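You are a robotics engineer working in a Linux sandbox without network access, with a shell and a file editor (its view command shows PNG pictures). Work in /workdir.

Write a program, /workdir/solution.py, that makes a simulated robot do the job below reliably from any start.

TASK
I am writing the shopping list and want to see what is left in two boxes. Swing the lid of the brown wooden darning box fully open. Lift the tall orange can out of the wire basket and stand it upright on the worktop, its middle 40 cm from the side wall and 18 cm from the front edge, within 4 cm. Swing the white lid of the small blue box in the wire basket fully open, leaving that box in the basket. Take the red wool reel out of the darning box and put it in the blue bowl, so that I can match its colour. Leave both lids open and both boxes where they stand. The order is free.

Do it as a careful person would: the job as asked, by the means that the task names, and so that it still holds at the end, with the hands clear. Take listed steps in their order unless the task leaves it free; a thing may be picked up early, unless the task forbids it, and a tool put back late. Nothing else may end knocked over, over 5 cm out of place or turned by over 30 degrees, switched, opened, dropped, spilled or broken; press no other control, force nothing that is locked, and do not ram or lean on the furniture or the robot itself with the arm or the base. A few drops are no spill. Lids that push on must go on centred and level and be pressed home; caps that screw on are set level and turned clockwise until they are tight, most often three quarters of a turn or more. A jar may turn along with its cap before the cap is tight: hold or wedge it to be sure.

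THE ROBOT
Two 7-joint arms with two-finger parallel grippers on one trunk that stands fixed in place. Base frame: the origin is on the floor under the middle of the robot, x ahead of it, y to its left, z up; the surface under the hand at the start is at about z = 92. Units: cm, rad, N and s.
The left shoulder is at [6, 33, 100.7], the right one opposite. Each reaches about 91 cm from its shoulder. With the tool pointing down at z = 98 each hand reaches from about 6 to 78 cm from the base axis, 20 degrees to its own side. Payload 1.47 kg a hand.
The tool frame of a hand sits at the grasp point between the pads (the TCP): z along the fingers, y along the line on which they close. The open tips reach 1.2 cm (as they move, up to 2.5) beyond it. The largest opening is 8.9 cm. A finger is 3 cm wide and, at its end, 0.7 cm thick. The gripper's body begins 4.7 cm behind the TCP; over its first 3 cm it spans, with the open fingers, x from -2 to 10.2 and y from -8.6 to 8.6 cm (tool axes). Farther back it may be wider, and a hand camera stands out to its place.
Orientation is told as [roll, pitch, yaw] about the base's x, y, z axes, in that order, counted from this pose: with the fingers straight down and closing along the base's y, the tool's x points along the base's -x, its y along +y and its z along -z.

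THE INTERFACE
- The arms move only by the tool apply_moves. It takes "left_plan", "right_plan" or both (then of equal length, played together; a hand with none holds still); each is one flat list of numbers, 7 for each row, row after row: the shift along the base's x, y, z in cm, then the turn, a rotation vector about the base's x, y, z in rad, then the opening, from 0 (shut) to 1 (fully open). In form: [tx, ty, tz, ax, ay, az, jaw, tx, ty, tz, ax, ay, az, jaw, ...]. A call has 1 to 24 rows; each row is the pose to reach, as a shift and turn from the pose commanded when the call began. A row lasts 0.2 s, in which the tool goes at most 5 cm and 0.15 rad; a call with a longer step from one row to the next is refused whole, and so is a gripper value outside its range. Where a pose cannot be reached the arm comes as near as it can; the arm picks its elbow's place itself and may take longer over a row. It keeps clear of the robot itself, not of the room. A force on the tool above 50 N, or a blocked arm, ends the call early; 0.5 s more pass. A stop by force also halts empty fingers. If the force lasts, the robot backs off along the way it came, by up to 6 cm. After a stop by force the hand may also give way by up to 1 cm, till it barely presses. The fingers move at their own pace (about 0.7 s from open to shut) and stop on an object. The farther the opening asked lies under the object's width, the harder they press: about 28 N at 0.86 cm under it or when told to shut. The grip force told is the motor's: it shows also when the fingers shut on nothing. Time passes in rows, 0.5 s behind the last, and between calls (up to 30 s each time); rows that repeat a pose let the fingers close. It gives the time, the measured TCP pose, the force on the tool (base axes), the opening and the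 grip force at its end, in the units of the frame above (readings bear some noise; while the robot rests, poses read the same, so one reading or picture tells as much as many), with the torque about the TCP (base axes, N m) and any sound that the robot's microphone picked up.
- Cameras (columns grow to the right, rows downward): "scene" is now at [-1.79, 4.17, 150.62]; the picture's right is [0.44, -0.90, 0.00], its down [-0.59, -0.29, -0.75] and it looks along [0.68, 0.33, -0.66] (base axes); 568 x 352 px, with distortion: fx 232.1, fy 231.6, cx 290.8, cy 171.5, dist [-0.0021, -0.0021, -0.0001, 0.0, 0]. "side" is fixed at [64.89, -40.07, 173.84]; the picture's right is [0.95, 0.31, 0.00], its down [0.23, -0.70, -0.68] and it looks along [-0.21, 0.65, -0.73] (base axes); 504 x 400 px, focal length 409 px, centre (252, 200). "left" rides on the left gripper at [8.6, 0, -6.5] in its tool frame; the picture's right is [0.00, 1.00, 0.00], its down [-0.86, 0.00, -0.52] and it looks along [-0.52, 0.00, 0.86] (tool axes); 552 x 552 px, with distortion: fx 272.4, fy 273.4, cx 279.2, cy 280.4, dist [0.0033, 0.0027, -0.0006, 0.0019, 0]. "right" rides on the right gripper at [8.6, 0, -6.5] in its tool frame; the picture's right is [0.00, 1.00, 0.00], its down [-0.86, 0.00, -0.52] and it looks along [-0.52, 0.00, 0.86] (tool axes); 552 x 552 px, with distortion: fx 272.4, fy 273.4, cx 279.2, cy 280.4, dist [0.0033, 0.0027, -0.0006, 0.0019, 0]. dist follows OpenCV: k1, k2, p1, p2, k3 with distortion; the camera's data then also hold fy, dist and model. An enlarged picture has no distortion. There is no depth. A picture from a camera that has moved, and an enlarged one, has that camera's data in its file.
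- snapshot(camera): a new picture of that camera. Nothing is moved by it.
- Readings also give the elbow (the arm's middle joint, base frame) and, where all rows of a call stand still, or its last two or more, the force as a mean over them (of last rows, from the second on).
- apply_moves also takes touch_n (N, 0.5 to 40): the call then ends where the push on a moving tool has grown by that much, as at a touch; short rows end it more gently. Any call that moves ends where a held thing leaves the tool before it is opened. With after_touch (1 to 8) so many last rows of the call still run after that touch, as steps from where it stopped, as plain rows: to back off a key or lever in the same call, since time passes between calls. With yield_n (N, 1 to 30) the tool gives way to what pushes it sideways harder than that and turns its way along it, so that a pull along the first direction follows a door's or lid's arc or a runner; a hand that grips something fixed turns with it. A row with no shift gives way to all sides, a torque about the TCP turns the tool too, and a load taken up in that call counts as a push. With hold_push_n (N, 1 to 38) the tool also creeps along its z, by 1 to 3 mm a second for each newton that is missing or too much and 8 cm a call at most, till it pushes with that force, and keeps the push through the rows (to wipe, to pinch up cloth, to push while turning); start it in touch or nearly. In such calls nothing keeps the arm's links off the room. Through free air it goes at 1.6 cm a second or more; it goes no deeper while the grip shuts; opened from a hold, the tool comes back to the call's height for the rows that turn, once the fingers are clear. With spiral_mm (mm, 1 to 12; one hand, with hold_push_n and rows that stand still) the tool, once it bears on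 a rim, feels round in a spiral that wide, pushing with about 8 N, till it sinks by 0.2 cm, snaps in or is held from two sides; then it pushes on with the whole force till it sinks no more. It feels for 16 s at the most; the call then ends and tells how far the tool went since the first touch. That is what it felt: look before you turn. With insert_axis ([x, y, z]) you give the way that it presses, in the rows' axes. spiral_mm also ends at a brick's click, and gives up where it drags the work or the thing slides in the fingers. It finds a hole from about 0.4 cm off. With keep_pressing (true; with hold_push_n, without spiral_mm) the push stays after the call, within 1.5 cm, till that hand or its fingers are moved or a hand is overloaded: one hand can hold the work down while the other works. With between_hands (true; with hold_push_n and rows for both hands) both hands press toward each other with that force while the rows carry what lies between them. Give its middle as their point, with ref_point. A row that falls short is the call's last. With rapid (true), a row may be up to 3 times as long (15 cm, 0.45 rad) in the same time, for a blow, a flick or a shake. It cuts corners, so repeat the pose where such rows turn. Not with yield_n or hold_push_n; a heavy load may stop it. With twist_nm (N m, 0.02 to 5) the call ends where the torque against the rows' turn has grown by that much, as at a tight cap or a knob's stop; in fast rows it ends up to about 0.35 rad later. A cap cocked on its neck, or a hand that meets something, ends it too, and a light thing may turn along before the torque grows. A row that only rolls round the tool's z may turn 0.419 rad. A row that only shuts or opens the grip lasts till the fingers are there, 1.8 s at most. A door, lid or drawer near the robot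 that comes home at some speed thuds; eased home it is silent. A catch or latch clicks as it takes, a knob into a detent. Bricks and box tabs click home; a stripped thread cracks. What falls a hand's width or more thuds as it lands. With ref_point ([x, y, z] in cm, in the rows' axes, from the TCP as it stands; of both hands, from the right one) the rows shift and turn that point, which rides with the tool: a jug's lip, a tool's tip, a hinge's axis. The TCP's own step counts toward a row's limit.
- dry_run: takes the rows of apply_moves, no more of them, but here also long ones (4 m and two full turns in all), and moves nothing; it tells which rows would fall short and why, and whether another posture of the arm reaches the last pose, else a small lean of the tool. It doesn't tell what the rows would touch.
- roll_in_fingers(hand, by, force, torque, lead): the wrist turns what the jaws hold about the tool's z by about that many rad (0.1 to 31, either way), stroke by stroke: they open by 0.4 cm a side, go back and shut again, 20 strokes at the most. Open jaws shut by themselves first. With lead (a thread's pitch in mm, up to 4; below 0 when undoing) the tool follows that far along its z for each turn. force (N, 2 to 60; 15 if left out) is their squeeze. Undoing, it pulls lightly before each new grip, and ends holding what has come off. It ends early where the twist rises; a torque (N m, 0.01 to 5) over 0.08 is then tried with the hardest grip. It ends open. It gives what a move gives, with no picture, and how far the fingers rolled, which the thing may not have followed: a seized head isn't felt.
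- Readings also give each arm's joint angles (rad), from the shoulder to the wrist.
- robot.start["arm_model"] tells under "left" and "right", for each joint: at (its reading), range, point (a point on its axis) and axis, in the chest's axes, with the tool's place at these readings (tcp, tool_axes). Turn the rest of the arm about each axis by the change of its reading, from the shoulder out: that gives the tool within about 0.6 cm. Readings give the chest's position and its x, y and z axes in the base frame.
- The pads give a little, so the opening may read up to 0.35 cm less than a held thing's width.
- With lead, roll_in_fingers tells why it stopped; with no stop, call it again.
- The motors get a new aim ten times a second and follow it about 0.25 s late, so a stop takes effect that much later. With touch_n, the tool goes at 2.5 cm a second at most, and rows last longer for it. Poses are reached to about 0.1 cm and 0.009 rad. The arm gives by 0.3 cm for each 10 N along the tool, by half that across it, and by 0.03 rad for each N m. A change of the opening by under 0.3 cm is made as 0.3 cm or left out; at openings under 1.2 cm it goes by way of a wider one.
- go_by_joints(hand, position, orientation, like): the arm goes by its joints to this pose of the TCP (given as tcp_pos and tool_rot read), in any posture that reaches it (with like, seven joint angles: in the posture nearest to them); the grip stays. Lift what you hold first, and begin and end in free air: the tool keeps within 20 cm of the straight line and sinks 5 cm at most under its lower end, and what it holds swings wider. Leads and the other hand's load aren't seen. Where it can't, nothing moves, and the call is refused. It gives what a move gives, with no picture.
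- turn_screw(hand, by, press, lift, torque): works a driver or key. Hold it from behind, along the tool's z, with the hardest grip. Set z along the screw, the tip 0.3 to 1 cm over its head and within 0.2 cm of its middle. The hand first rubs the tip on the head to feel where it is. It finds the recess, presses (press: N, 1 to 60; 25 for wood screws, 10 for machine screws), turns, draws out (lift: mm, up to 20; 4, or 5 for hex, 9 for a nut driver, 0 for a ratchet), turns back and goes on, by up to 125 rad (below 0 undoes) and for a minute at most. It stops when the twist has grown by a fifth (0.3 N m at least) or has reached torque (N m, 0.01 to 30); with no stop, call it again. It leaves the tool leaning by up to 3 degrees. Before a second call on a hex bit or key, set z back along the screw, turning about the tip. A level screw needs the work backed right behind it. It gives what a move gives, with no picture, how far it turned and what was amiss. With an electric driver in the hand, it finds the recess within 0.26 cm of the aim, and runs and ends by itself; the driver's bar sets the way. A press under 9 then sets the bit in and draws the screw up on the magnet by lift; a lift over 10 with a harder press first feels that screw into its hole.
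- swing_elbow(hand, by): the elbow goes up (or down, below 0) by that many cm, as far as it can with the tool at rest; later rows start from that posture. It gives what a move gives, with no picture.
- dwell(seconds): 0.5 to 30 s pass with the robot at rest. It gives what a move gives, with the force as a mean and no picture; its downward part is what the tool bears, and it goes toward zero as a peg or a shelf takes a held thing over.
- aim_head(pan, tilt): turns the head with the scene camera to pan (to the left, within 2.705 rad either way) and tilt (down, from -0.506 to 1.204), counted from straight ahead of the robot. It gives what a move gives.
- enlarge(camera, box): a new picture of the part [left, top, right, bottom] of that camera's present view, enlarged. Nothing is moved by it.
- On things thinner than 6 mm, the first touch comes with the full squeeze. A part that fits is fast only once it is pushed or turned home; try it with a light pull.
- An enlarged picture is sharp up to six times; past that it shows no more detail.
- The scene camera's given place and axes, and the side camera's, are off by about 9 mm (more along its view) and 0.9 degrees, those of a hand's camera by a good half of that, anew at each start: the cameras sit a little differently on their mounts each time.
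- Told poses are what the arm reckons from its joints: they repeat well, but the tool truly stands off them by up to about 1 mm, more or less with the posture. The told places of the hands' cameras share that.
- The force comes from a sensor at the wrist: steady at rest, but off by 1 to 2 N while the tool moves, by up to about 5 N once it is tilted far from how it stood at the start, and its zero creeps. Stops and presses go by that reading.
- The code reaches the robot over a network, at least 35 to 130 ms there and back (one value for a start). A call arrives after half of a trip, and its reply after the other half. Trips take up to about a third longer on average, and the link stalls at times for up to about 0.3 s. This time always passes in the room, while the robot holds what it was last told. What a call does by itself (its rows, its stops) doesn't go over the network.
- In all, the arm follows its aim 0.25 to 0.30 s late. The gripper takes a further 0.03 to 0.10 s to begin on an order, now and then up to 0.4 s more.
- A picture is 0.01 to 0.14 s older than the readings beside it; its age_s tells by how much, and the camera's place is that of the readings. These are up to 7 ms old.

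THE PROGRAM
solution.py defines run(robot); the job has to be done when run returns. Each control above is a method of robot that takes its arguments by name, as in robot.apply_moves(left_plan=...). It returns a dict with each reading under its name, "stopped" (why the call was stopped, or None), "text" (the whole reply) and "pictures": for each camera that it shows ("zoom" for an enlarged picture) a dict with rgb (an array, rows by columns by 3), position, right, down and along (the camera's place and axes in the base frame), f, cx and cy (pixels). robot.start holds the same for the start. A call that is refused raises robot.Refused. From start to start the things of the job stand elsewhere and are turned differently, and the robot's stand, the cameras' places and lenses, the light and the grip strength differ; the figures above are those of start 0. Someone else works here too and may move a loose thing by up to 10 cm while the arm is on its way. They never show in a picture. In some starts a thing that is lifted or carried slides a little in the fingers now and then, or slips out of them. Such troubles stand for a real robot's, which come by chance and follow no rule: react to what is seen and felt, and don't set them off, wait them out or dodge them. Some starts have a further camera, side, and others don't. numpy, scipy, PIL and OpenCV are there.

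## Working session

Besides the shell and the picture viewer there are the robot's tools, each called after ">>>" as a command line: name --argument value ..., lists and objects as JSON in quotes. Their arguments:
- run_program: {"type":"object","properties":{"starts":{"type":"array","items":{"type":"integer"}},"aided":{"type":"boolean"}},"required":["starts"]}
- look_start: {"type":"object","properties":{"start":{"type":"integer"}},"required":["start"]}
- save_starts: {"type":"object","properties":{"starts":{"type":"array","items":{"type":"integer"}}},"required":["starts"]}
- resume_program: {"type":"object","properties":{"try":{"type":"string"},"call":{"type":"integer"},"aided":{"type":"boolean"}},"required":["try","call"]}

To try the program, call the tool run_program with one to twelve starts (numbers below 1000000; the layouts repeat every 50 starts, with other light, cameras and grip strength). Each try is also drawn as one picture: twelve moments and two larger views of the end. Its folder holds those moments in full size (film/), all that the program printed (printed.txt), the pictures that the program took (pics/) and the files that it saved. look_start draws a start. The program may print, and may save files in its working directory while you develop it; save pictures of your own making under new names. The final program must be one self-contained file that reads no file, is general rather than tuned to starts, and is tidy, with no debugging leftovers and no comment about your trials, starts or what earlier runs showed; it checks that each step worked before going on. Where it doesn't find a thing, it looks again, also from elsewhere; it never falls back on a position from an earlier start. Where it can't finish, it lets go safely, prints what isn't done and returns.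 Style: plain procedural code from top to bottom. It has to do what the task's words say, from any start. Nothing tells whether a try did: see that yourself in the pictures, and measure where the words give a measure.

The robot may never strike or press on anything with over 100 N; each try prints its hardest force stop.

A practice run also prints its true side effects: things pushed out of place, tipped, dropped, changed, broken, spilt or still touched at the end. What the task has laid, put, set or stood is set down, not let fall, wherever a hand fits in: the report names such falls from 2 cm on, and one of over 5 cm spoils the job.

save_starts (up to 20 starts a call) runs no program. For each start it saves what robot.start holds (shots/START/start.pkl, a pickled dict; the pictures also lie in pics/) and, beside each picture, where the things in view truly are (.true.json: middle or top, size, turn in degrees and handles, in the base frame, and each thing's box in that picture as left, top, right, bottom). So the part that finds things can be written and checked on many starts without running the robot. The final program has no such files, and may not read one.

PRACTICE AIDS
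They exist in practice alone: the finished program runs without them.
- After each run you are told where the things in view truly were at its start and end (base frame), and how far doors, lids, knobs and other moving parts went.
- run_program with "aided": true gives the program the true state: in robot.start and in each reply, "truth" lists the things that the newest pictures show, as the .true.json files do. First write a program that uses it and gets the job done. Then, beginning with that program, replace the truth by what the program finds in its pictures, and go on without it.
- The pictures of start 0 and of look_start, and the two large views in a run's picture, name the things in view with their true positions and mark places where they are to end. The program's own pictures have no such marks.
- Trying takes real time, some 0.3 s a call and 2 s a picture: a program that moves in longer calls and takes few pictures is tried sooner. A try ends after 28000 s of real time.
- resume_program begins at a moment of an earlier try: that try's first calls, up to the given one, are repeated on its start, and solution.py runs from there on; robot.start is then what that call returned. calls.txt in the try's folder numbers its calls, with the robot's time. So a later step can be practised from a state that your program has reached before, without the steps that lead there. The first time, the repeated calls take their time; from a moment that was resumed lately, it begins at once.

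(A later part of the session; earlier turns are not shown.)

>>> run_program --starts '[10,3,13,19,30,15]'

```text
start 10: the program ran to its end; ended at 108 s after 75 calls; force stops 0; side effects: reel tipped; reel was dropped, not set down; darning wool reel was let fall 6 cm into its place; picture: runs/020_start10/film.png
truly, at the start (base frame, cm): darning box lid middle [56.6, 7.0, 99.4], turned to -0.0 degrees (shut 0.0, open 105.0); deodorant can middle [84.6, 51.1, 102.5], turned -40.0 degrees; corner worktop top [55.0, 25.0, 92.0], turned -90.0 degrees; cotton bud box lid middle [77.1, 57.9, 99.9], turned to 24.3 degrees (shut 0.0, open 110.0); wool bowl top [71.0, 27.0, 92.5], turned -90.0 degrees; darning box middle [57.0, 7.0, 95.5], turned -90.0 degrees
truly, at the end (base frame, cm): darning box lid middle [67.1, 6.9, 106.7], turned to 105.0 degrees (shut 0.0, open 105.0); deodorant can middle [84.6, 51.1, 102.5], turned -40.0 degrees; corner worktop top [55.0, 25.0, 92.0], turned -90.0 degrees; cotton bud box lid middle [77.1, 57.9, 99.9], turned to 24.3 degrees (shut 0.0, open 110.0); darning wool reel middle [55.0, 1.4, 94.6], turned 157.0 degrees; wool bowl top [71.0, 27.0, 92.5], turned -90.0 degrees; darning box middle [57.3, 7.0, 95.5], turned -91.0 degrees; darning wool reel middle [54.2, 9.6, 93.3], turned 57.0 degrees; darning wool reel middle [54.1, 4.2, 93.3], turned -19.0 degrees; darning wool reel middle [60.5, 9.5, 93.3], turned -122.0 degrees; darning wool reel middle [60.6, 4.3, 93.3], turned -14.0 degrees; darning wool reel middle [54.1, 15.4, 93.3], turned -123.0 degrees; darning wool reel middle [60.6, 15.3, 93.3], turned -41.0 degrees; darning wool reel middle [60.4, -1.5, 93.3], turned -141.0 degrees; hand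 soap bottle pump middle [90.2, 7.3, 108.4], slid to -0.0 (shut 0.0, open 1.3); china duck middle [82.0, 1.1, 98.5], turned -50.0 degrees
truly, parts that move: darning box lid turns from 0 (shut) to 105 (open) degrees: -0 at the start, -0 to 105 on the way, 105 at the end; cotton bud box lid turns from 0 (shut) to 110 (open) degrees: 24.3 at the start, 24.3 to 24.3 on the way, 24.3 at the end; deodorant can button slides from 0 (shut) to 3 (open) mm: -0 at the start, -0 to -0 on the way, -0 at the end; hand soap bottle pump slides from 0 (shut) to 13 (open) mm: -0 at the start, -0 to -0 on the way, -0 at the end; tap lever turns from 0 (shut) to 28 (open) degrees: -0 at the start, -0 to -0 on the way, -0 at the end; air freshener can button slides from 0 (shut) to 3 (open) mm: -0 at the start, -0 to -0 on the way, -0 at the end
DROP 0 (-1.8, -4.5) /workdir/runs/020_start10
Not done: the red reel is not in the bowl: no red reel is to be seen in the darning box

start 3: the program ran to its end; ended at 123 s after 80 calls; force stops 0; side effects: reel was dropped, not set down; darning wool reel was let fall 6 cm into its place; picture: runs/020_start3/film.png
truly, at the start (base frame, cm): darning box lid middle [51.6, 0.5, 99.4], turned to -0.0 degrees (shut 0.0, open 105.0); deodorant can middle [79.6, 44.6, 102.5], turned -40.0 degrees; corner worktop top [50.0, 20.0, 92.0], turned -90.0 degrees; cotton bud box lid middle [72.1, 51.4, 99.9], turned to 24.3 degrees (shut 0.0, open 110.0); wool bowl top [66.0, 20.5, 92.5], turned -90.0 degrees; darning box middle [52.0, 0.5, 95.5], turned -90.0 degrees
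truly, at the end (base frame, cm): darning box lid middle [61.9, 0.5, 106.7], turned to 105.0 degrees (shut 0.0, open 105.0); deodorant can middle [79.6, 44.6, 102.5], turned -40.0 degrees; corner worktop top [50.0, 20.0, 92.0], turned -90.0 degrees; cotton bud box lid middle [72.1, 51.4, 99.9], turned to 24.3 degrees (shut 0.0, open 110.0); darning wool reel middle [50.3, 0.4, 94.9], turned 146.0 degrees; wool bowl top [66.0, 20.5, 92.5], turned -90.0 degrees; darning box middle [52.1, 0.5, 95.5], turned -90.0 degrees; darning wool reel middle [49.1, 3.0, 93.3], turned 59.0 degrees; darning wool reel middle [49.0, -2.5, 93.3], turned -19.0 degrees; darning wool reel middle [55.3, 3.0, 93.3], turned -122.0 degrees; darning wool reel middle [55.4, -2.1, 93.3], turned -14.0 degrees; darning wool reel middle [48.8, 8.8, 93.3], turned -123.0 degrees; darning wool reel middle [55.4, 8.8, 93.3], turned -41.0 degrees; darning wool reel middle [55.3, -8.0, 93.3], turned -140.0 degrees; hand soap bottle pump middle [85.2, 2.3, 108.4], slid to -0.0 (shut 0.0, open 1.3); china duck middle [77.0, -3.9, 98.5], turned -50.0 degrees
truly, parts that move: darning box lid turns from 0 (shut) to 105 (open) degrees: -0 at the start, -0 to 105 on the way, 105 at the end; cotton bud box lid turns from 0 (shut) to 110 (open) degrees: 24.3 at the start, 24.3 to 24.3 on the way, 24.3 at the end; deodorant can button slides from 0 (shut) to 3 (open) mm: -0 at the start, -0 to -0 on the way, -0 at the end; hand soap bottle pump slides from 0 (shut) to 13 (open) mm: -0 at the start, -0 to -0 on the way, -0 at the end; tap lever turns from 0 (shut) to 28 (open) degrees: -0 at the start, -0 to -0 on the way, -0 at the end; air freshener can button slides from 0 (shut) to 3 (open) mm: -0 at the start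, -0 to -0 on the way, -0 at the end
DROP 1 (-1.6, 0.3) /workdir/runs/020_start3
Not done: the red reel is not in the bowl: the arm cannot reach the place

start 13: the program ran to its end; ended at 108 s after 74 calls; force stops 0; side effects: reel was dropped, not set down; darning wool reel was let fall 6 cm into its place; picture: runs/020_start13/film.png
truly, at the start (base frame, cm): darning box lid middle [46.6, 9.4, 99.4], turned to -0.0 degrees (shut 0.0, open 105.0); deodorant can middle [74.6, 53.5, 102.5], turned -40.0 degrees; corner worktop top [45.0, 25.0, 92.0], turned -90.0 degrees; cotton bud box lid middle [67.1, 60.3, 99.9], turned to 24.3 degrees (shut 0.0, open 110.0); wool bowl top [61.0, 29.4, 92.5], turned -90.0 degrees; darning box middle [47.0, 9.4, 95.5], turned -90.0 degrees
truly, at the end (base frame, cm): darning box lid middle [57.0, 9.4, 106.7], turned to 105.0 degrees (shut 0.0, open 105.0); deodorant can middle [74.6, 53.5, 102.5], turned -40.0 degrees; corner worktop top [45.0, 25.0, 92.0], turned -90.0 degrees; cotton bud box lid middle [67.1, 60.3, 99.9], turned to 24.3 degrees (shut 0.0, open 110.0); darning wool reel middle [47.2, 11.7, 94.9], turned 146.0 degrees; wool bowl top [61.0, 29.4, 92.5], turned -90.0 degrees; darning box middle [47.2, 9.4, 95.5], turned -90.0 degrees; darning wool reel middle [44.0, 12.0, 93.3], turned 58.0 degrees; darning wool reel middle [44.0, 6.5, 93.3], turned -19.0 degrees; darning wool reel middle [50.4, 12.0, 93.3], turned -122.0 degrees; darning wool reel middle [50.4, 6.8, 93.3], turned -14.0 degrees; darning wool reel middle [43.9, 17.7, 93.3], turned -123.0 degrees; darning wool reel middle [50.4, 17.7, 93.3], turned -41.0 degrees; darning wool reel middle [50.3, 0.9, 93.3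], turned -140.0 degrees; hand soap bottle pump middle [80.2, 7.3, 108.4], slid to -0.0 (shut 0.0, open 1.3); china duck middle [72.0, 1.1, 98.5], turned -50.0 degrees
truly, parts that move: darning box lid turns from 0 (shut) to 105 (open) degrees: -0 at the start, -0 to 105 on the way, 105 at the end; cotton bud box lid turns from 0 (shut) to 110 (open) degrees: 24.3 at the start, 24.3 to 24.3 on the way, 24.3 at the end; deodorant can button slides from 0 (shut) to 3 (open) mm: -0 at the start, -0 to -0 on the way, -0 at the end; hand soap bottle pump slides from 0 (shut) to 13 (open) mm: -0 at the start, -0 to -0 on the way, -0 at the end; air freshener can button slides from 0 (shut) to 3 (open) mm: -0 at the start, -0 to -0 on the way, -0 at the end
DROP 2 (0.2, 2.5) /workdir/runs/020_start13
Not done: the red reel is not in the bowl: no red reel is to be seen in the darning box

start 19: the program ran to its end; ended at 102 s after 74 calls; force stops 0; side effects: reel was dropped, not set down; darning wool reel was let fall 5 cm into its place; picture: runs/020_start19/film.png
truly, at the start (base frame, cm): darning box lid middle [42.6, 13.0, 99.4], turned to -0.0 degrees (shut 0.0, open 105.0); deodorant can middle [70.6, 57.1, 102.5], turned -40.0 degrees; corner worktop top [45.0, 25.0, 92.0], turned -90.0 degrees; cotton bud box lid middle [63.1, 63.9, 99.9], turned to 24.3 degrees (shut 0.0, open 110.0); wool bowl top [57.0, 33.0, 92.5], turned -90.0 degrees; darning box middle [43.0, 13.0, 95.5], turned -90.0 degrees
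truly, at the end (base frame, cm): darning box lid middle [53.0, 12.9, 106.7], turned to 105.0 degrees (shut 0.0, open 105.0); deodorant can middle [70.6, 57.1, 102.5], turned -40.0 degrees; corner worktop top [45.0, 25.0, 92.0], turned -90.0 degrees; cotton bud box lid middle [63.1, 63.9, 99.9], turned to 24.3 degrees (shut 0.0, open 110.0); darning wool reel middle [41.4, 19.7, 94.9], turned 148.0 degrees; wool bowl top [57.0, 33.0, 92.5], turned -90.0 degrees; darning box middle [43.2, 13.0, 95.5], turned -90.0 degrees; darning wool reel middle [40.1, 15.5, 93.3], turned 57.0 degrees; darning wool reel middle [40.0, 10.1, 93.3], turned -19.0 degrees; darning wool reel middle [46.3, 15.5, 93.3], turned -122.0 degrees; darning wool reel middle [46.4, 10.3, 93.3], turned -14.0 degrees; darning wool reel middle [39.9, 21.3, 93.3], turned -123.0 degrees; darning wool reel middle [46.4, 21.3, 93.3], turned -41.0 degrees; darning wool reel middle [46.3, 4.5, 93.3], turned -140.0 degrees; wool bowl middle [57.0, 33.0, 94.0], turned -90.0 degrees; hand soap bottle pump middle [80.2, 7.3, 108.4], slid to -0.0 (shut 0.0, open 1.3)
truly, parts that move: darning box lid turns from 0 (shut) to 105 (open) degrees: -0 at the start, -0 to 105 on the way, 105 at the end; cotton bud box lid turns from 0 (shut) to 110 (open) degrees: 24.3 at the start, 24.3 to 24.3 on the way, 24.3 at the end; deodorant can button slides from 0 (shut) to 3 (open) mm: -0 at the start, -0 to -0 on the way, -0 at the end; air freshener can button slides from 0 (shut) to 3 (open) mm: -0 at the start, -0 to -0 on the way, -0 at the end; hand soap bottle pump slides from 0 (shut) to 13 (open) mm: -0 at the start, -0 to -0 on the way, -0 at the end
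DROP 3 (-1.5, 7) /workdir/runs/020_start19
Not done: the red reel is not in the bowl: no red reel is to be seen in the darning box

start 30: the program ran to its end; ended at 107 s after 73 calls; force stops 0; side effects: reel tipped; reel was dropped, not set down; darning wool reel was let fall 5 cm into its place; picture: runs/020_start30/film.png
truly, at the start (base frame, cm): darning box lid middle [56.6, -1.7, 99.4], turned to -0.0 degrees (shut 0.0, open 105.0); deodorant can middle [84.6, 42.4, 102.5], turned -40.0 degrees; corner worktop top [55.0, 20.0, 92.0], turned -90.0 degrees; cotton bud box lid middle [77.1, 49.2, 99.9], turned to 24.3 degrees (shut 0.0, open 110.0); wool bowl top [71.0, 18.3, 92.5], turned -90.0 degrees; darning box middle [57.0, -1.7, 95.5], turned -90.0 degrees
truly, at the end (base frame, cm): darning box lid middle [67.0, -1.7, 106.7], turned to 105.0 degrees (shut 0.0, open 105.0); deodorant can middle [84.6, 42.4, 102.5], turned -40.0 degrees; corner worktop top [55.0, 20.0, 92.0], turned -90.0 degrees; cotton bud box lid middle [77.1, 49.2, 99.9], turned to 24.3 degrees (shut 0.0, open 110.0); darning wool reel middle [57.1, 8.9, 95.9], turned 172.0 degrees; wool bowl top [71.0, 18.3, 92.5], turned -90.0 degrees; darning box middle [57.2, -1.7, 95.5], turned -90.0 degrees; darning wool reel middle [54.1, 0.9, 93.3], turned 58.0 degrees; darning wool reel middle [54.0, -4.5, 93.3], turned -19.0 degrees; darning wool reel middle [60.3, 0.9, 93.3], turned -122.0 degrees; darning wool reel middle [60.4, -4.3, 93.3], turned -14.0 degrees; darning wool reel middle [53.9, 6.7, 93.3], turned -123.0 degrees; darning wool reel middle [60.4, 6.6, 93.3], turned -41.0 degrees; darning wool reel middle [60.3, -10.2, 93.3], turned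 -140.0 degrees; hand soap bottle pump middle [90.2, 2.3, 108.4], slid to -0.0 (shut 0.0, open 1.3); china duck middle [82.0, -3.9, 98.5], turned -50.0 degrees
truly, parts that move: darning box lid turns from 0 (shut) to 105 (open) degrees: -0 at the start, -0 to 105 on the way, 105 at the end; cotton bud box lid turns from 0 (shut) to 110 (open) degrees: 24.3 at the start, 24.3 to 24.3 on the way, 24.3 at the end; deodorant can button slides from 0 (shut) to 3 (open) mm: -0 at the start, -0 to -0 on the way, -0 at the end; hand soap bottle pump slides from 0 (shut) to 13 (open) mm: -0 at the start, -0 to -0 on the way, -0 at the end; tap lever turns from 0 (shut) to 28 (open) degrees: -0 at the start, -0 to -0 on the way, -0 at the end; tap spout turns from 0 (shut) to -70 (open) degrees: 0 at the start, 0 to 0 on the way, 0 at the end; air freshener can button slides from 0 (shut) to 3 (open) mm: -0 at the start, -0 to -0 on the way, -0 at the end
DROP 4 (-1.6, 11.6) /workdir/runs/020_start30
Not done: the red reel is not in the bowl: no red reel is to be seen in the darning box

start 15: the program ran to its end; ended at 142 s after 95 calls; force stops 0; side effects: none; picture: runs/020_start15/film.png
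truly, at the start (base frame, cm): darning box lid middle [40.7, 3.0, 99.4], turned to -0.0 degrees (shut 0.0, open 105.0); deodorant can middle [68.7, 47.1, 102.5], turned -40.0 degrees; corner worktop top [45.0, 15.0, 92.0], turned -90.0 degrees; cotton bud box lid middle [61.2, 53.9, 99.9], turned to 24.3 degrees (shut 0.0, open 110.0); wool bowl top [55.1, 23.0, 92.5], turned -90.0 degrees; darning box middle [41.1, 3.0, 95.5], turned -90.0 degrees
truly, at the end (base frame, cm): darning box lid middle [51.0, 3.0, 106.7], turned to 105.0 degrees (shut 0.0, open 105.0); deodorant can middle [68.7, 47.1, 102.5], turned -40.0 degrees; corner worktop top [45.0, 15.0, 92.0], turned -90.0 degrees; cotton bud box lid middle [61.2, 53.9, 99.9], turned to 24.3 degrees (shut 0.0, open 110.0); darning wool reel middle [55.0, 23.0, 93.3], turned -53.0 degrees; wool bowl top [55.1, 23.0, 92.5], turned -90.0 degrees; darning box middle [41.3, 3.0, 95.5], turned -90.0 degrees; darning wool reel middle [38.1, 5.6, 93.3], turned 58.0 degrees; darning wool reel middle [38.1, 0.1, 93.3], turned -19.0 degrees; darning wool reel middle [44.4, 5.6, 93.3], turned -122.0 degrees; darning wool reel middle [44.5, 0.4, 93.3], turned -14.0 degrees; darning wool reel middle [37.9, 11.3, 93.3], turned -123.0 degrees; darning wool reel middle [44.5, 11.3, 93.3], turned -41.0 degrees; darning wool reel middle [44.4, -5.5, 93.3], turned -140.0 degrees; wool bowl middle [55.1, 23.0, 94.0], turned -90.0 degrees
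truly, parts that move: darning box lid turns from 0 (shut) to 105 (open) degrees: -0 at the start, -0 to 105 on the way, 105 at the end; cotton bud box lid turns from 0 (shut) to 110 (open) degrees: 24.3 at the start, 24.3 to 24.3 on the way, 24.3 at the end; deodorant can button slides from 0 (shut) to 3 (open) mm: -0 at the start, -0 to -0 on the way, -0 at the end; air freshener can button slides from 0 (shut) to 3 (open) mm: -0 at the start, -0 to -0 on the way, -0 at the end; hand soap bottle pump slides from 0 (shut) to 13 (open) mm: -0 at the start, -0 to -0 on the way, -0 at the end
DROP 5 (-2, 18) /workdir/runs/020_start15
Done.
```

```bash
cd /workdir; wc -l dev/main.py; sed -n 1,420p dev/main.py
```

```text
1020 dev/main.py
"""Opens the darning box, puts its red reel in the blue bowl, stands the orange can on the
worktop and opens the small blue box. The can goes before the white lid, which would hit it.

The left arm does the work. It finds each thing by fitting the thing's outline to pictures
of its hand camera. Lengths are in cm and angles in rad. A thing's place is
(x, y, yaw, lid angle) in the base frame, as far as it has these.
"""
import itertools

import cv2
import numpy as np
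from scipy.optimize import least_squares, minimize
from scipy.spatial.transform import Rotation

rad = np.radians
UP = np.array([0.0, 0.0, 1.0])
NOW = {}  # the latest readings, the opening asked for and the camera's calibration


class Trouble(Exception):
    """A step cannot go on."""


# ---------------------------------------------------------------- geometry

def grid(*axes):
    return np.array(list(itertools.product(*axes)), float)


def ring(radius, z, count=24):
    angle = np.arange(count) * 2 * np.pi / count
    return np.column_stack([radius * np.cos(angle), radius * np.sin(angle), np.full(count, z)])


def rounded_square(half, z):
    circle = ring(1, 0, 32)
    return half * circle / (np.abs(circle) ** 2.85).sum(1, keepdims=True) ** (1 / 2.85) + z * UP


def about_z(angle):
    c, s = np.cos(angle), np.sin(angle)
    return np.array([[c, -s, 0], [s, c, 0], [0, 0, 1]])


def about_y(angle):
    c, s = np.cos(angle), np.sin(angle)
    return np.array([[c, 0, s], [0, 1, 0], [-s, 0, c]])


def heading(yaw):
    return about_z(yaw)[:, 0]


def at(place, z):
    return np.array([place[0], place[1], z])


def apart(one, other):
    return np.linalg.norm(np.asarray(one)[..., :2] - np.asarray(other)[..., :2], axis=-1)


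def to_base(points, place):
    return np.asarray(points) @ about_z(place[2]).T + at(place, 0)


def to_thing(points, place):
    return (np.asarray(points) - at(place, 0)) @ about_z(place[2])


def aim(fingers, camera_side):
    """The tool's axes with its z along the first direction and its x toward the second."""
    z = np.asarray(fingers) / np.linalg.norm(fingers)
    y = np.cross(z, camera_side)
    y /= np.linalg.norm(y)
    return np.column_stack([np.cross(y, z), y, z])


def pitched(yaw, pitch):
    """The tool pointing along yaw, that far below the level, with the camera on top."""
    return about_z(yaw) @ about_y(pitch) @ aim((1, 0, 0), UP)


# ---------------------------------------------------------------- the hand and the things

FINGERS_DOWN = np.diag([-1.0, 1.0, -1.0])
SHOULDER = np.array([6.0, 33.0, 100.7])
WIDE = 8.9
LOOK_DOWN = pitched(0, rad(59))
LOOKOUTS = [(38, 50, 127), (44, 42, 130), (39, 12, 130), (54, 30, 126), (40, -4, 128)]

# Edges of the open fingers that the hand camera sees against the room (tool frame).
FINGER_EDGES = np.array([
    [(1.538, -5.138, -0.126), (1.550, -5.132, 0.674)], [(1.590, 5.168, 0.611), (1.577, 5.161, -0.190)],
    [(1.505, -5.052, 1.074), (1.506, -4.732, 1.071)], [(1.537, 4.748, 1.009), (1.538, 5.068, 1.007)],
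    [(0.966, -4.405, 1.083), (-0.842, -4.428, 1.105)], [(-0.818, 4.458, 1.044), (0.986, 4.438, 1.019)],
    [(-1.366, -4.377, 0.504), (-1.409, -4.392, -2.197)], [(-1.367, 4.433, -2.247), (-1.336, 4.418, 0.446)],
    [(0.681, -5.876, -2.161), (0.703, -5.856, -0.561)], [(1.045, 5.668, -0.702), (1.036, 5.686, -2.293)]])
CAMERA_PLACE = np.array([8.63, 0, -6.43])
CAMERA_AXES = np.array([(0, 1, 0), (-0.856, 0, -0.517), (-0.517, 0, 0.856)])

# The hand opened for a reel, in tool axes from the middle between the fingertips.
REEL_OPENING = 5.5
FINGERTIPS = np.array([(x, side * (REEL_OPENING / 2 + out), -back)
                       for side in (-1, 1) for x in (-1.5, -0.7, 0, 0.7, 1.5)
                       for out, back in ((0, 0), (0.7, 0), (1.35, 1))])
KNUCKLES = np.array([(x * half, side * (REEL_OPENING / 2 + out), -back)
                     for side in (-1, 1) for x in (-1, 1)
                     for out, back, half in ((1.35, 1, 1.5), (1.35, 4.2, 1.5), (2.2, 5, 1.5), (2.5, 5.3, 1.2),
                                             (2.8, 5.55, 1), (3.1, 5.8, 1), (3.4, 6.1, 1), (3.7, 6.4, 1),
                                             (4.8, 7.4, 1))])
HAND_BODY = np.vstack([KNUCKLES, grid((-3, 3), (-7.5, 7.5), (-9,)), grid((10.5,), (-2.5, 2.5), (-8,))])

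WORKTOP = 92.0
FROM_FRONT, FROM_WALL = 18.0, 40.0

# A box has its origin on the floor below its middle and its hinge on the +x side.
BOXES = {
    'darning box': dict(body=grid((-7.5, 7.5), (-12, 12), (92, 99)), hinge=np.array([7.5, 0, 99.2]),
                        lid=grid((-15.8, 0), (-12, 12), (-0.2, 0.35)), length=15.8, full=rad(105),
                        colour='wood', lid_colour='wood', label=None, finger_y=3.0, overrun=rad(3)),
    'blue box': dict(body=grid((-4.6, 4.6), (-6.5, 6.5), (92.6, 97.3)), hinge=np.array([4.7, 0, 97.4]),
                     lid=grid((-9.4, 0.1), (-6.55, 6.55), (0, 1.2)), length=9.4, full=rad(110),
                     colour='deep blue', lid_colour='light', label=grid((-6.85, -2.5), (-3.68, 3.68), (1.3,)),
                     finger_y=0.0, overrun=rad(6))}
DARNING_INSIDE, DARNING_WALL, DARNING_FLOOR, DARNING_RIM = np.array([7.0, 11.5]), 0.5, 92.5, 99.0
REEL_RADIUS, REEL_HEIGHT, WOOL_RADIUS, REEL_BITE = 2.39, 1.6, 2.2, 1.1
BOWL = np.vstack([rounded_square(5.5, 96), rounded_square(4.95, 92.3)])
BOWL_RADIUS, BOWL_FLOOR, BOWL_RIM = 6.2, 92.5, 96.0
BASKET_REACH = np.array([17.6, 12.5])  # how far the basket can extend from the box that is in it
BASKET_FLOOR, BASKET_RIM = 92.4, 96.6
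CAN_RADIUS, CAN_GRIP, CAN_PITCH = 2.25, 13.8, rad(20)
CAN_BODY = np.vstack([ring(2.2, 0.4), ring(2.2, 16.1)])
CAN_BUTTON = np.vstack([ring(1.5, 20.35), ring(1.62, 21.1), ring(1.33, 21.52)])


def tip_reach(opening):
    """How far the fingertips stand beyond the TCP."""
    return np.sqrt(5.5 ** 2 - (opening / 2 - 0.89) ** 2) - 3.0


# ---------------------------------------------------------------- moving

def pose(hand='left'):
    turn = Rotation.from_euler('xyz', NOW[hand + '_tool_rot']).as_matrix() @ FINGERS_DOWN
    return np.array(NOW[hand + '_tcp_pos'], float), turn


def turn_between(one, other):
    return Rotation.from_matrix(other @ one.T).as_rotvec()


def move(robot, poses, step=3.0, hand='left', **options):
    """Goes straight through the poses, step cm a row, and tells whether it got to the last."""
    rows, (here, turn) = [], pose(hand)
    for there, new_turn in poses:
        shift, spin = there - here, turn_between(turn, new_turn)
        count = int(np.ceil(max(np.linalg.norm(shift) / step, np.linalg.norm(spin) / 0.13, 1)))
        rows += [(here + shift * part, Rotation.from_rotvec(spin * part).as_matrix() @ turn)
                 for part in np.arange(1, count + 1) / count]
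        here, turn = there, new_turn
    jaw = NOW['asked'] / WIDE if hand == 'left' else 1.0
    for first in range(0, len(rows), 24):
        start, start_turn = pose(hand)
        plan = [float(value) for place, axes in rows[first:first + 24]
                for value in (*(place - start), *turn_between(start_turn, axes), jaw)]
        NOW.update(robot.apply_moves(**{hand + '_plan': plan}, **options))
        if NOW['stopped'] or np.linalg.norm(pose(hand)[0] - rows[first:first + 24][-1][0]) > 1.0:
            return False
    return True


def go(robot, poses, step=3.0):
    if not move(robot, poses, step):
        raise Trouble(NOW['stopped'] or 'the arm cannot reach the place')


def shift(robot, by, step=3.0, **options):
    here, turn = pose()
    return move(robot, [(here + by, turn)], step, **options)


def grip(robot, opening):
    if opening != NOW['asked']:
        NOW['asked'] = opening
        NOW.update(robot.apply_moves(left_plan=[0, 0, 0, 0, 0, 0, opening / WIDE] * 3))


def holding():
    return NOW['left_opening'] > max(NOW['asked'] + 0.5, 1.5)


def arm_chain(angles):
    """The tool's pose at these joint angles, and each joint's point and axis."""
    model = NOW['arm_model']['left']
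    turn, origin, points, axes = np.eye(3), np.array(NOW['chest position'], float), [], []
    for point, axis, change in zip(np.array(model['point']), np.array(model['axis']), angles - model['at']):
        points.append(turn @ point + origin)
        axes.append(turn @ axis)
        joint = Rotation.from_rotvec(axis * change).as_matrix()
        origin, turn = origin + turn @ (point - joint @ point), turn @ joint
    return turn @ model['tcp'] + origin, turn @ np.array(model['tool_axes']).T, np.array(points), np.array(axes)


def posture(place, turn):
    """Joint angles for a pose with the elbow straight up, clear of the wall; None if out of reach."""
    wrist = place - 25 * turn[:, 2] - SHOULDER
    angles = np.array([-np.arctan2(wrist[1], wrist[0]), -0.2, 0, 1.9, 0, 1.0, 0])
    low, high = np.array(NOW['arm_model']['left']['range']).T
    for _ in range(80):
        tcp, tool, points, axes = arm_chain(angles)
        error = np.r_[(place - tcp) / 30, turn_between(tool, turn)]
        if np.linalg.norm(error) < 2e-3:
            return angles
        jacobian = np.vstack([np.cross(axes, tcp - points).T / 30, axes.T])
        jacobian[:, 2] = 0
        change = jacobian.T @ np.linalg.solve(jacobian @ jacobian.T + 2e-3 * np.eye(6), error)
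        angles = np.clip(angles + change * min(1, 0.3 / np.abs(change).max()), low + 0.03, high - 0.03)
    return None


def travel(robot, place, turn):
    """Goes through free air to a pose, or as near as the arm comes."""
    place, (here, old_turn) = np.array(place, float), pose()
    far = np.linalg.norm(place - here) > 9 or np.linalg.norm(turn_between(old_turn, turn)) > 0.3
    angles = posture(place, turn) if far else None
    if angles is not None:
        told = Rotation.from_matrix(turn @ FINGERS_DOWN).as_euler('xyz')
        try:
            NOW.update(robot.go_by_joints(hand='left', position=place.tolist(), orientation=told.tolist(),
                                          like=angles.tolist()))
        except robot.Refused:
            angles = None
    if angles is None:
        move(robot, [(place, turn)])
    if NOW['stopped']:
        raise Trouble(NOW['stopped'])


def rise(robot, height=123.0):
    """Lifts the hand straight up, above all that stands on the worktop."""
    if pose()[0][2] < height - 1:
        shift(robot, (height - pose()[0][2]) * UP)


def set_down(robot, depth, opening):
    """Lowers the held thing by at most depth, till it stands, and opens the fingers."""
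    shift(robot, -depth * UP, step=0.3, touch_n=2.8)
    grip(robot, opening)


def withdraw(robot):
    """Sets down whatever is held and draws the hand back and up."""
    if holding():
        set_down(robot, pose()[0][2] - WORKTOP, NOW['left_opening'] + 1.2)
    if pose()[0][2] < 118:
        shift(robot, -8 * pose()[1][:, 2], step=2)
    rise(robot)


# ---------------------------------------------------------------- pictures

def snapshot(robot):
    return robot.snapshot(camera='left')['pictures']['left']


def straighten(picture):
    """The picture without distortion, and its camera matrix."""
    f, cx, cy = picture['f'], picture['cx'], picture['cy']
    lens = np.array([[f, 0, cx], [0, picture.get('fy', f), cy], [0, 0, 1]])
    pinhole = np.array([[f, 0, cx], [0, f, cy], [0, 0, 1]])
    maps = cv2.initUndistortRectifyMap(lens, np.array(picture.get('dist', np.zeros(5)), float), None, pinhole,
                                       picture['rgb'].shape[1::-1], cv2.CV_32FC1)
    return cv2.remap(picture['rgb'].astype('f4'), *maps, cv2.INTER_LINEAR, borderMode=cv2.BORDER_REPLICATE), pinhole


def mounted(place, axes, pinhole, offset):
    """A camera that sits off its told pose by offset (a shift and a turn in its own axes)."""
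    return {'eye': place + offset[:3] @ axes, 'f': pinhole[0, 0],
            'lens': pinhole @ Rotation.from_rotvec(offset[3:]).as_matrix().T @ axes}


def project(view, points):
    seen = (points - view['eye']) @ view['lens'].T
    return seen[..., :2] / np.maximum(seen[..., 2:], 0.5)


def sample(image, pixels):
    """The image's values at the pixels; nan outside it."""
    values = cv2.remap(image, pixels.reshape(1, -1, 2).astype('f4'), None, cv2.INTER_LINEAR,
                       borderValue=(np.nan,) * 4)
    return values.reshape(pixels.shape[:-1] + image.shape[2:])


def calibrate(pictures):
    """Finds how the camera sits on the hand from the open fingers, dark in all these pictures."""
    images, pinholes = zip(*map(straighten, pictures))
    grey = cv2.GaussianBlur(np.max([image.mean(2) for image in images], 0), (0, 0), 0.7)
    points = np.linspace(FINGER_EDGES[:, 0], FINGER_EDGES[:, 1], 8, axis=1)

    def pixels(offset):
        return project(mounted(CAMERA_PLACE, CAMERA_AXES, pinholes[0], offset), points)

    along = np.diff(pixels(np.zeros(6))[:, [0, -1]], axis=1)
    out = along[..., ::-1] * (1, -1) / np.linalg.norm(along, axis=2, keepdims=True)

    def edge(where, half):
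        return np.nan_to_num(sample(grey, where + half * out) - sample(grey, where - half * out))

    across = np.arange(-1.4, 1.41, 0.14)
    offset = max(grid(across, across, np.arange(-2.4, 2.41, 0.3), [0], [0], [0]),
                 key=lambda guess: np.tanh(edge(pixels(guess), 3.5) / 40).sum())
    usual = np.array([0.4, 0.4, 0.7, 0.005, 0.005, 0.005])
    for reach in (5, 3, 2):
        expected, ways = pixels(offset), np.arange(-reach, reach + 0.01, 0.25)[:, None, None]
        edges = np.clip([edge(expected + way * out, 1.0) for way in ways], 0, None)
        weight = edges * np.exp(-0.5 * (ways - ways[edges.argmax(0), 0, 0]) ** 2) + 1e-9
        seen = expected + ((weight * ways).sum(0) / weight.sum(0))[..., None] * out
        trust = np.clip(edges.max(0) / 20, 0, 1) / 0.6
        offset = least_squares(lambda e: np.r_[(((pixels(e) - seen) * out).sum(2) * trust).ravel(), e / usual],
                               offset, loss='cauchy', f_scale=2, x_scale=usual).x
    return offset


def ramp(values, low, high):
    return np.clip((values - low) / (high - low), 0, 1)


def develop(picture):
    """A view: the calibrated camera, and for each colour a layer that is high where it shows."""
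    rgb, pinhole = straighten(picture)
    rgb *= NOW['gains']
    axes = np.array([picture['right'], picture['down'], picture['along']])
    r, g, b = cv2.split(np.log(cv2.GaussianBlur(rgb, (0, 0), 0.7) + 8))
    return {**mounted(np.array(picture['position']), axes, pinhole, NOW['offset']), 'rgb': rgb,
            'light': (r + g + b) / 3, 'dark': -(r + g + b) / 3, 'card': r - b / 2, 'red': r - g - abs(g - b) / 2,
            'wood': ramp(r - b, 0.08, 0.36), 'orange': ramp(r - b, 0.45, 1.0) * ramp(r - g, 0.2, 0.4),
            'deep blue': ramp(b - g, 0.2, 0.7), 'pale blue': ramp(b - r, 0.04, 0.3) * ramp(b - g, 0.7, 0.45)}


def look(robot):
    return develop(snapshot(robot))


def look_closer(robot, view, points):
    """An enlarged view of the part of the present view that holds the points."""
    pixels, size = project(view, points), len(view['rgb']) - 1
    half = min(np.ptp(pixels, axis=0).max(), size) / 2
    middle = np.clip((pixels.min(0) + pixels.max(0)) / 2, half, size - half)
    box = [int(value) for value in (*(middle - half), *(middle + half))]
    return develop(robot.enlarge(camera='left', box=box)['pictures']['zoom'])


# ---------------------------------------------------------------- fitting outlines

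def match(view, bodies, band):
    """How well convex bodies, listed from front to back, stand out in their colours.

    It is the mean contrast, from -1 to 1, over band cm on either side of their outlines."""
    contrasts, in_front = [], []
    for points, colour in bodies:
        hull = cv2.convexHull(project(view, points).astype('f4'))[:, 0]
        sides = np.roll(hull, -1, 0) - hull
        lengths = np.hypot(*sides.T) + 1e-6
        normals = sides[:, ::-1] * (1, -1) / lengths[:, None]
        ends = np.cumsum(lengths)
        way = (np.arange(96) + 0.5) / 96 * ends[-1]
        i = np.searchsorted(ends, way)
        edge = hull[i] + sides[i] * (1 + (way - ends[i]) / lengths[i])[:, None]
        out = normals[i] * max(1.5, band * view['f'] / np.linalg.norm(points[0] - view['eye']))
        a = sample(view[colour], edge + out * np.array([-1, -0.4, 0.4, 1])[:, None, None])
        seen = np.ones(len(edge), bool)
        for other_normals, limits in in_front:
            seen &= (edge @ other_normals.T > limits).any(1)
        contrasts.append(np.tanh(a[0] + a[1] - a[2] - a[3])[seen])
        in_front.append((normals, (hull * normals).sum(1)))
    contrasts = np.concatenate(contrasts)
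    return np.nansum(contrasts) / len(contrasts)


def refine(view, shape, guess, steps, bands):
    """The best score of shape(x) near the guess, and that x."""
    for band in bands:
        options = dict(initial_simplex=np.vstack([guess, guess + np.diag(steps) * band]),
                       maxfev=45 * len(guess), xatol=0, fatol=0)
        best = minimize(lambda x: -match(view, shape(x), band), guess, method='Nelder-Mead', options=options)
        guess = best.x
    return -best.fun, guess


def search(view, shape, guesses, steps, bands=(1.0, 0.4, 0.12)):
    """Refines the three best of the guesses and gives the best outcome."""
    scores = np.array([match(view, shape(x), 1.5 * bands[0]) for x in guesses])
    return max((refine(view, shape, guesses[i], steps, bands) for i in np.argsort(-scores)[:3]),
               key=lambda outcome: outcome[0])


def spots(near, spacing, reach=12.0):
    """Places to try: round a place that is known, else all over the worktop."""
    if near is None:
        return grid(np.arange(24, 94, spacing), np.arange(-24, 78, spacing))
    way = spacing * np.arange(-(reach // spacing), reach // spacing + 1)
    return grid(near[0] + way, near[1] + way)


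# ---------------------------------------------------------------- finding things

def box_bodies(box, place):
    def on_lid(points):
        return to_base(points @ about_y(place[3]).T + box['hinge'], place)

    bodies = [(on_lid(box['lid']), box['lid_colour']), (to_base(box['body'], place), box['colour'])]
    if box['label'] is not None and place[3] < rad(70):
        bodies.insert(0, (on_lid(box['label']), box['colour']))
    return bodies


def find_box(view, box, near):
    """Fits the box as shut, ajar and open. Open is favoured, as a shut box's outline is a part of that one."""
    def shape(place):
        return box_bodies(box, place)
```

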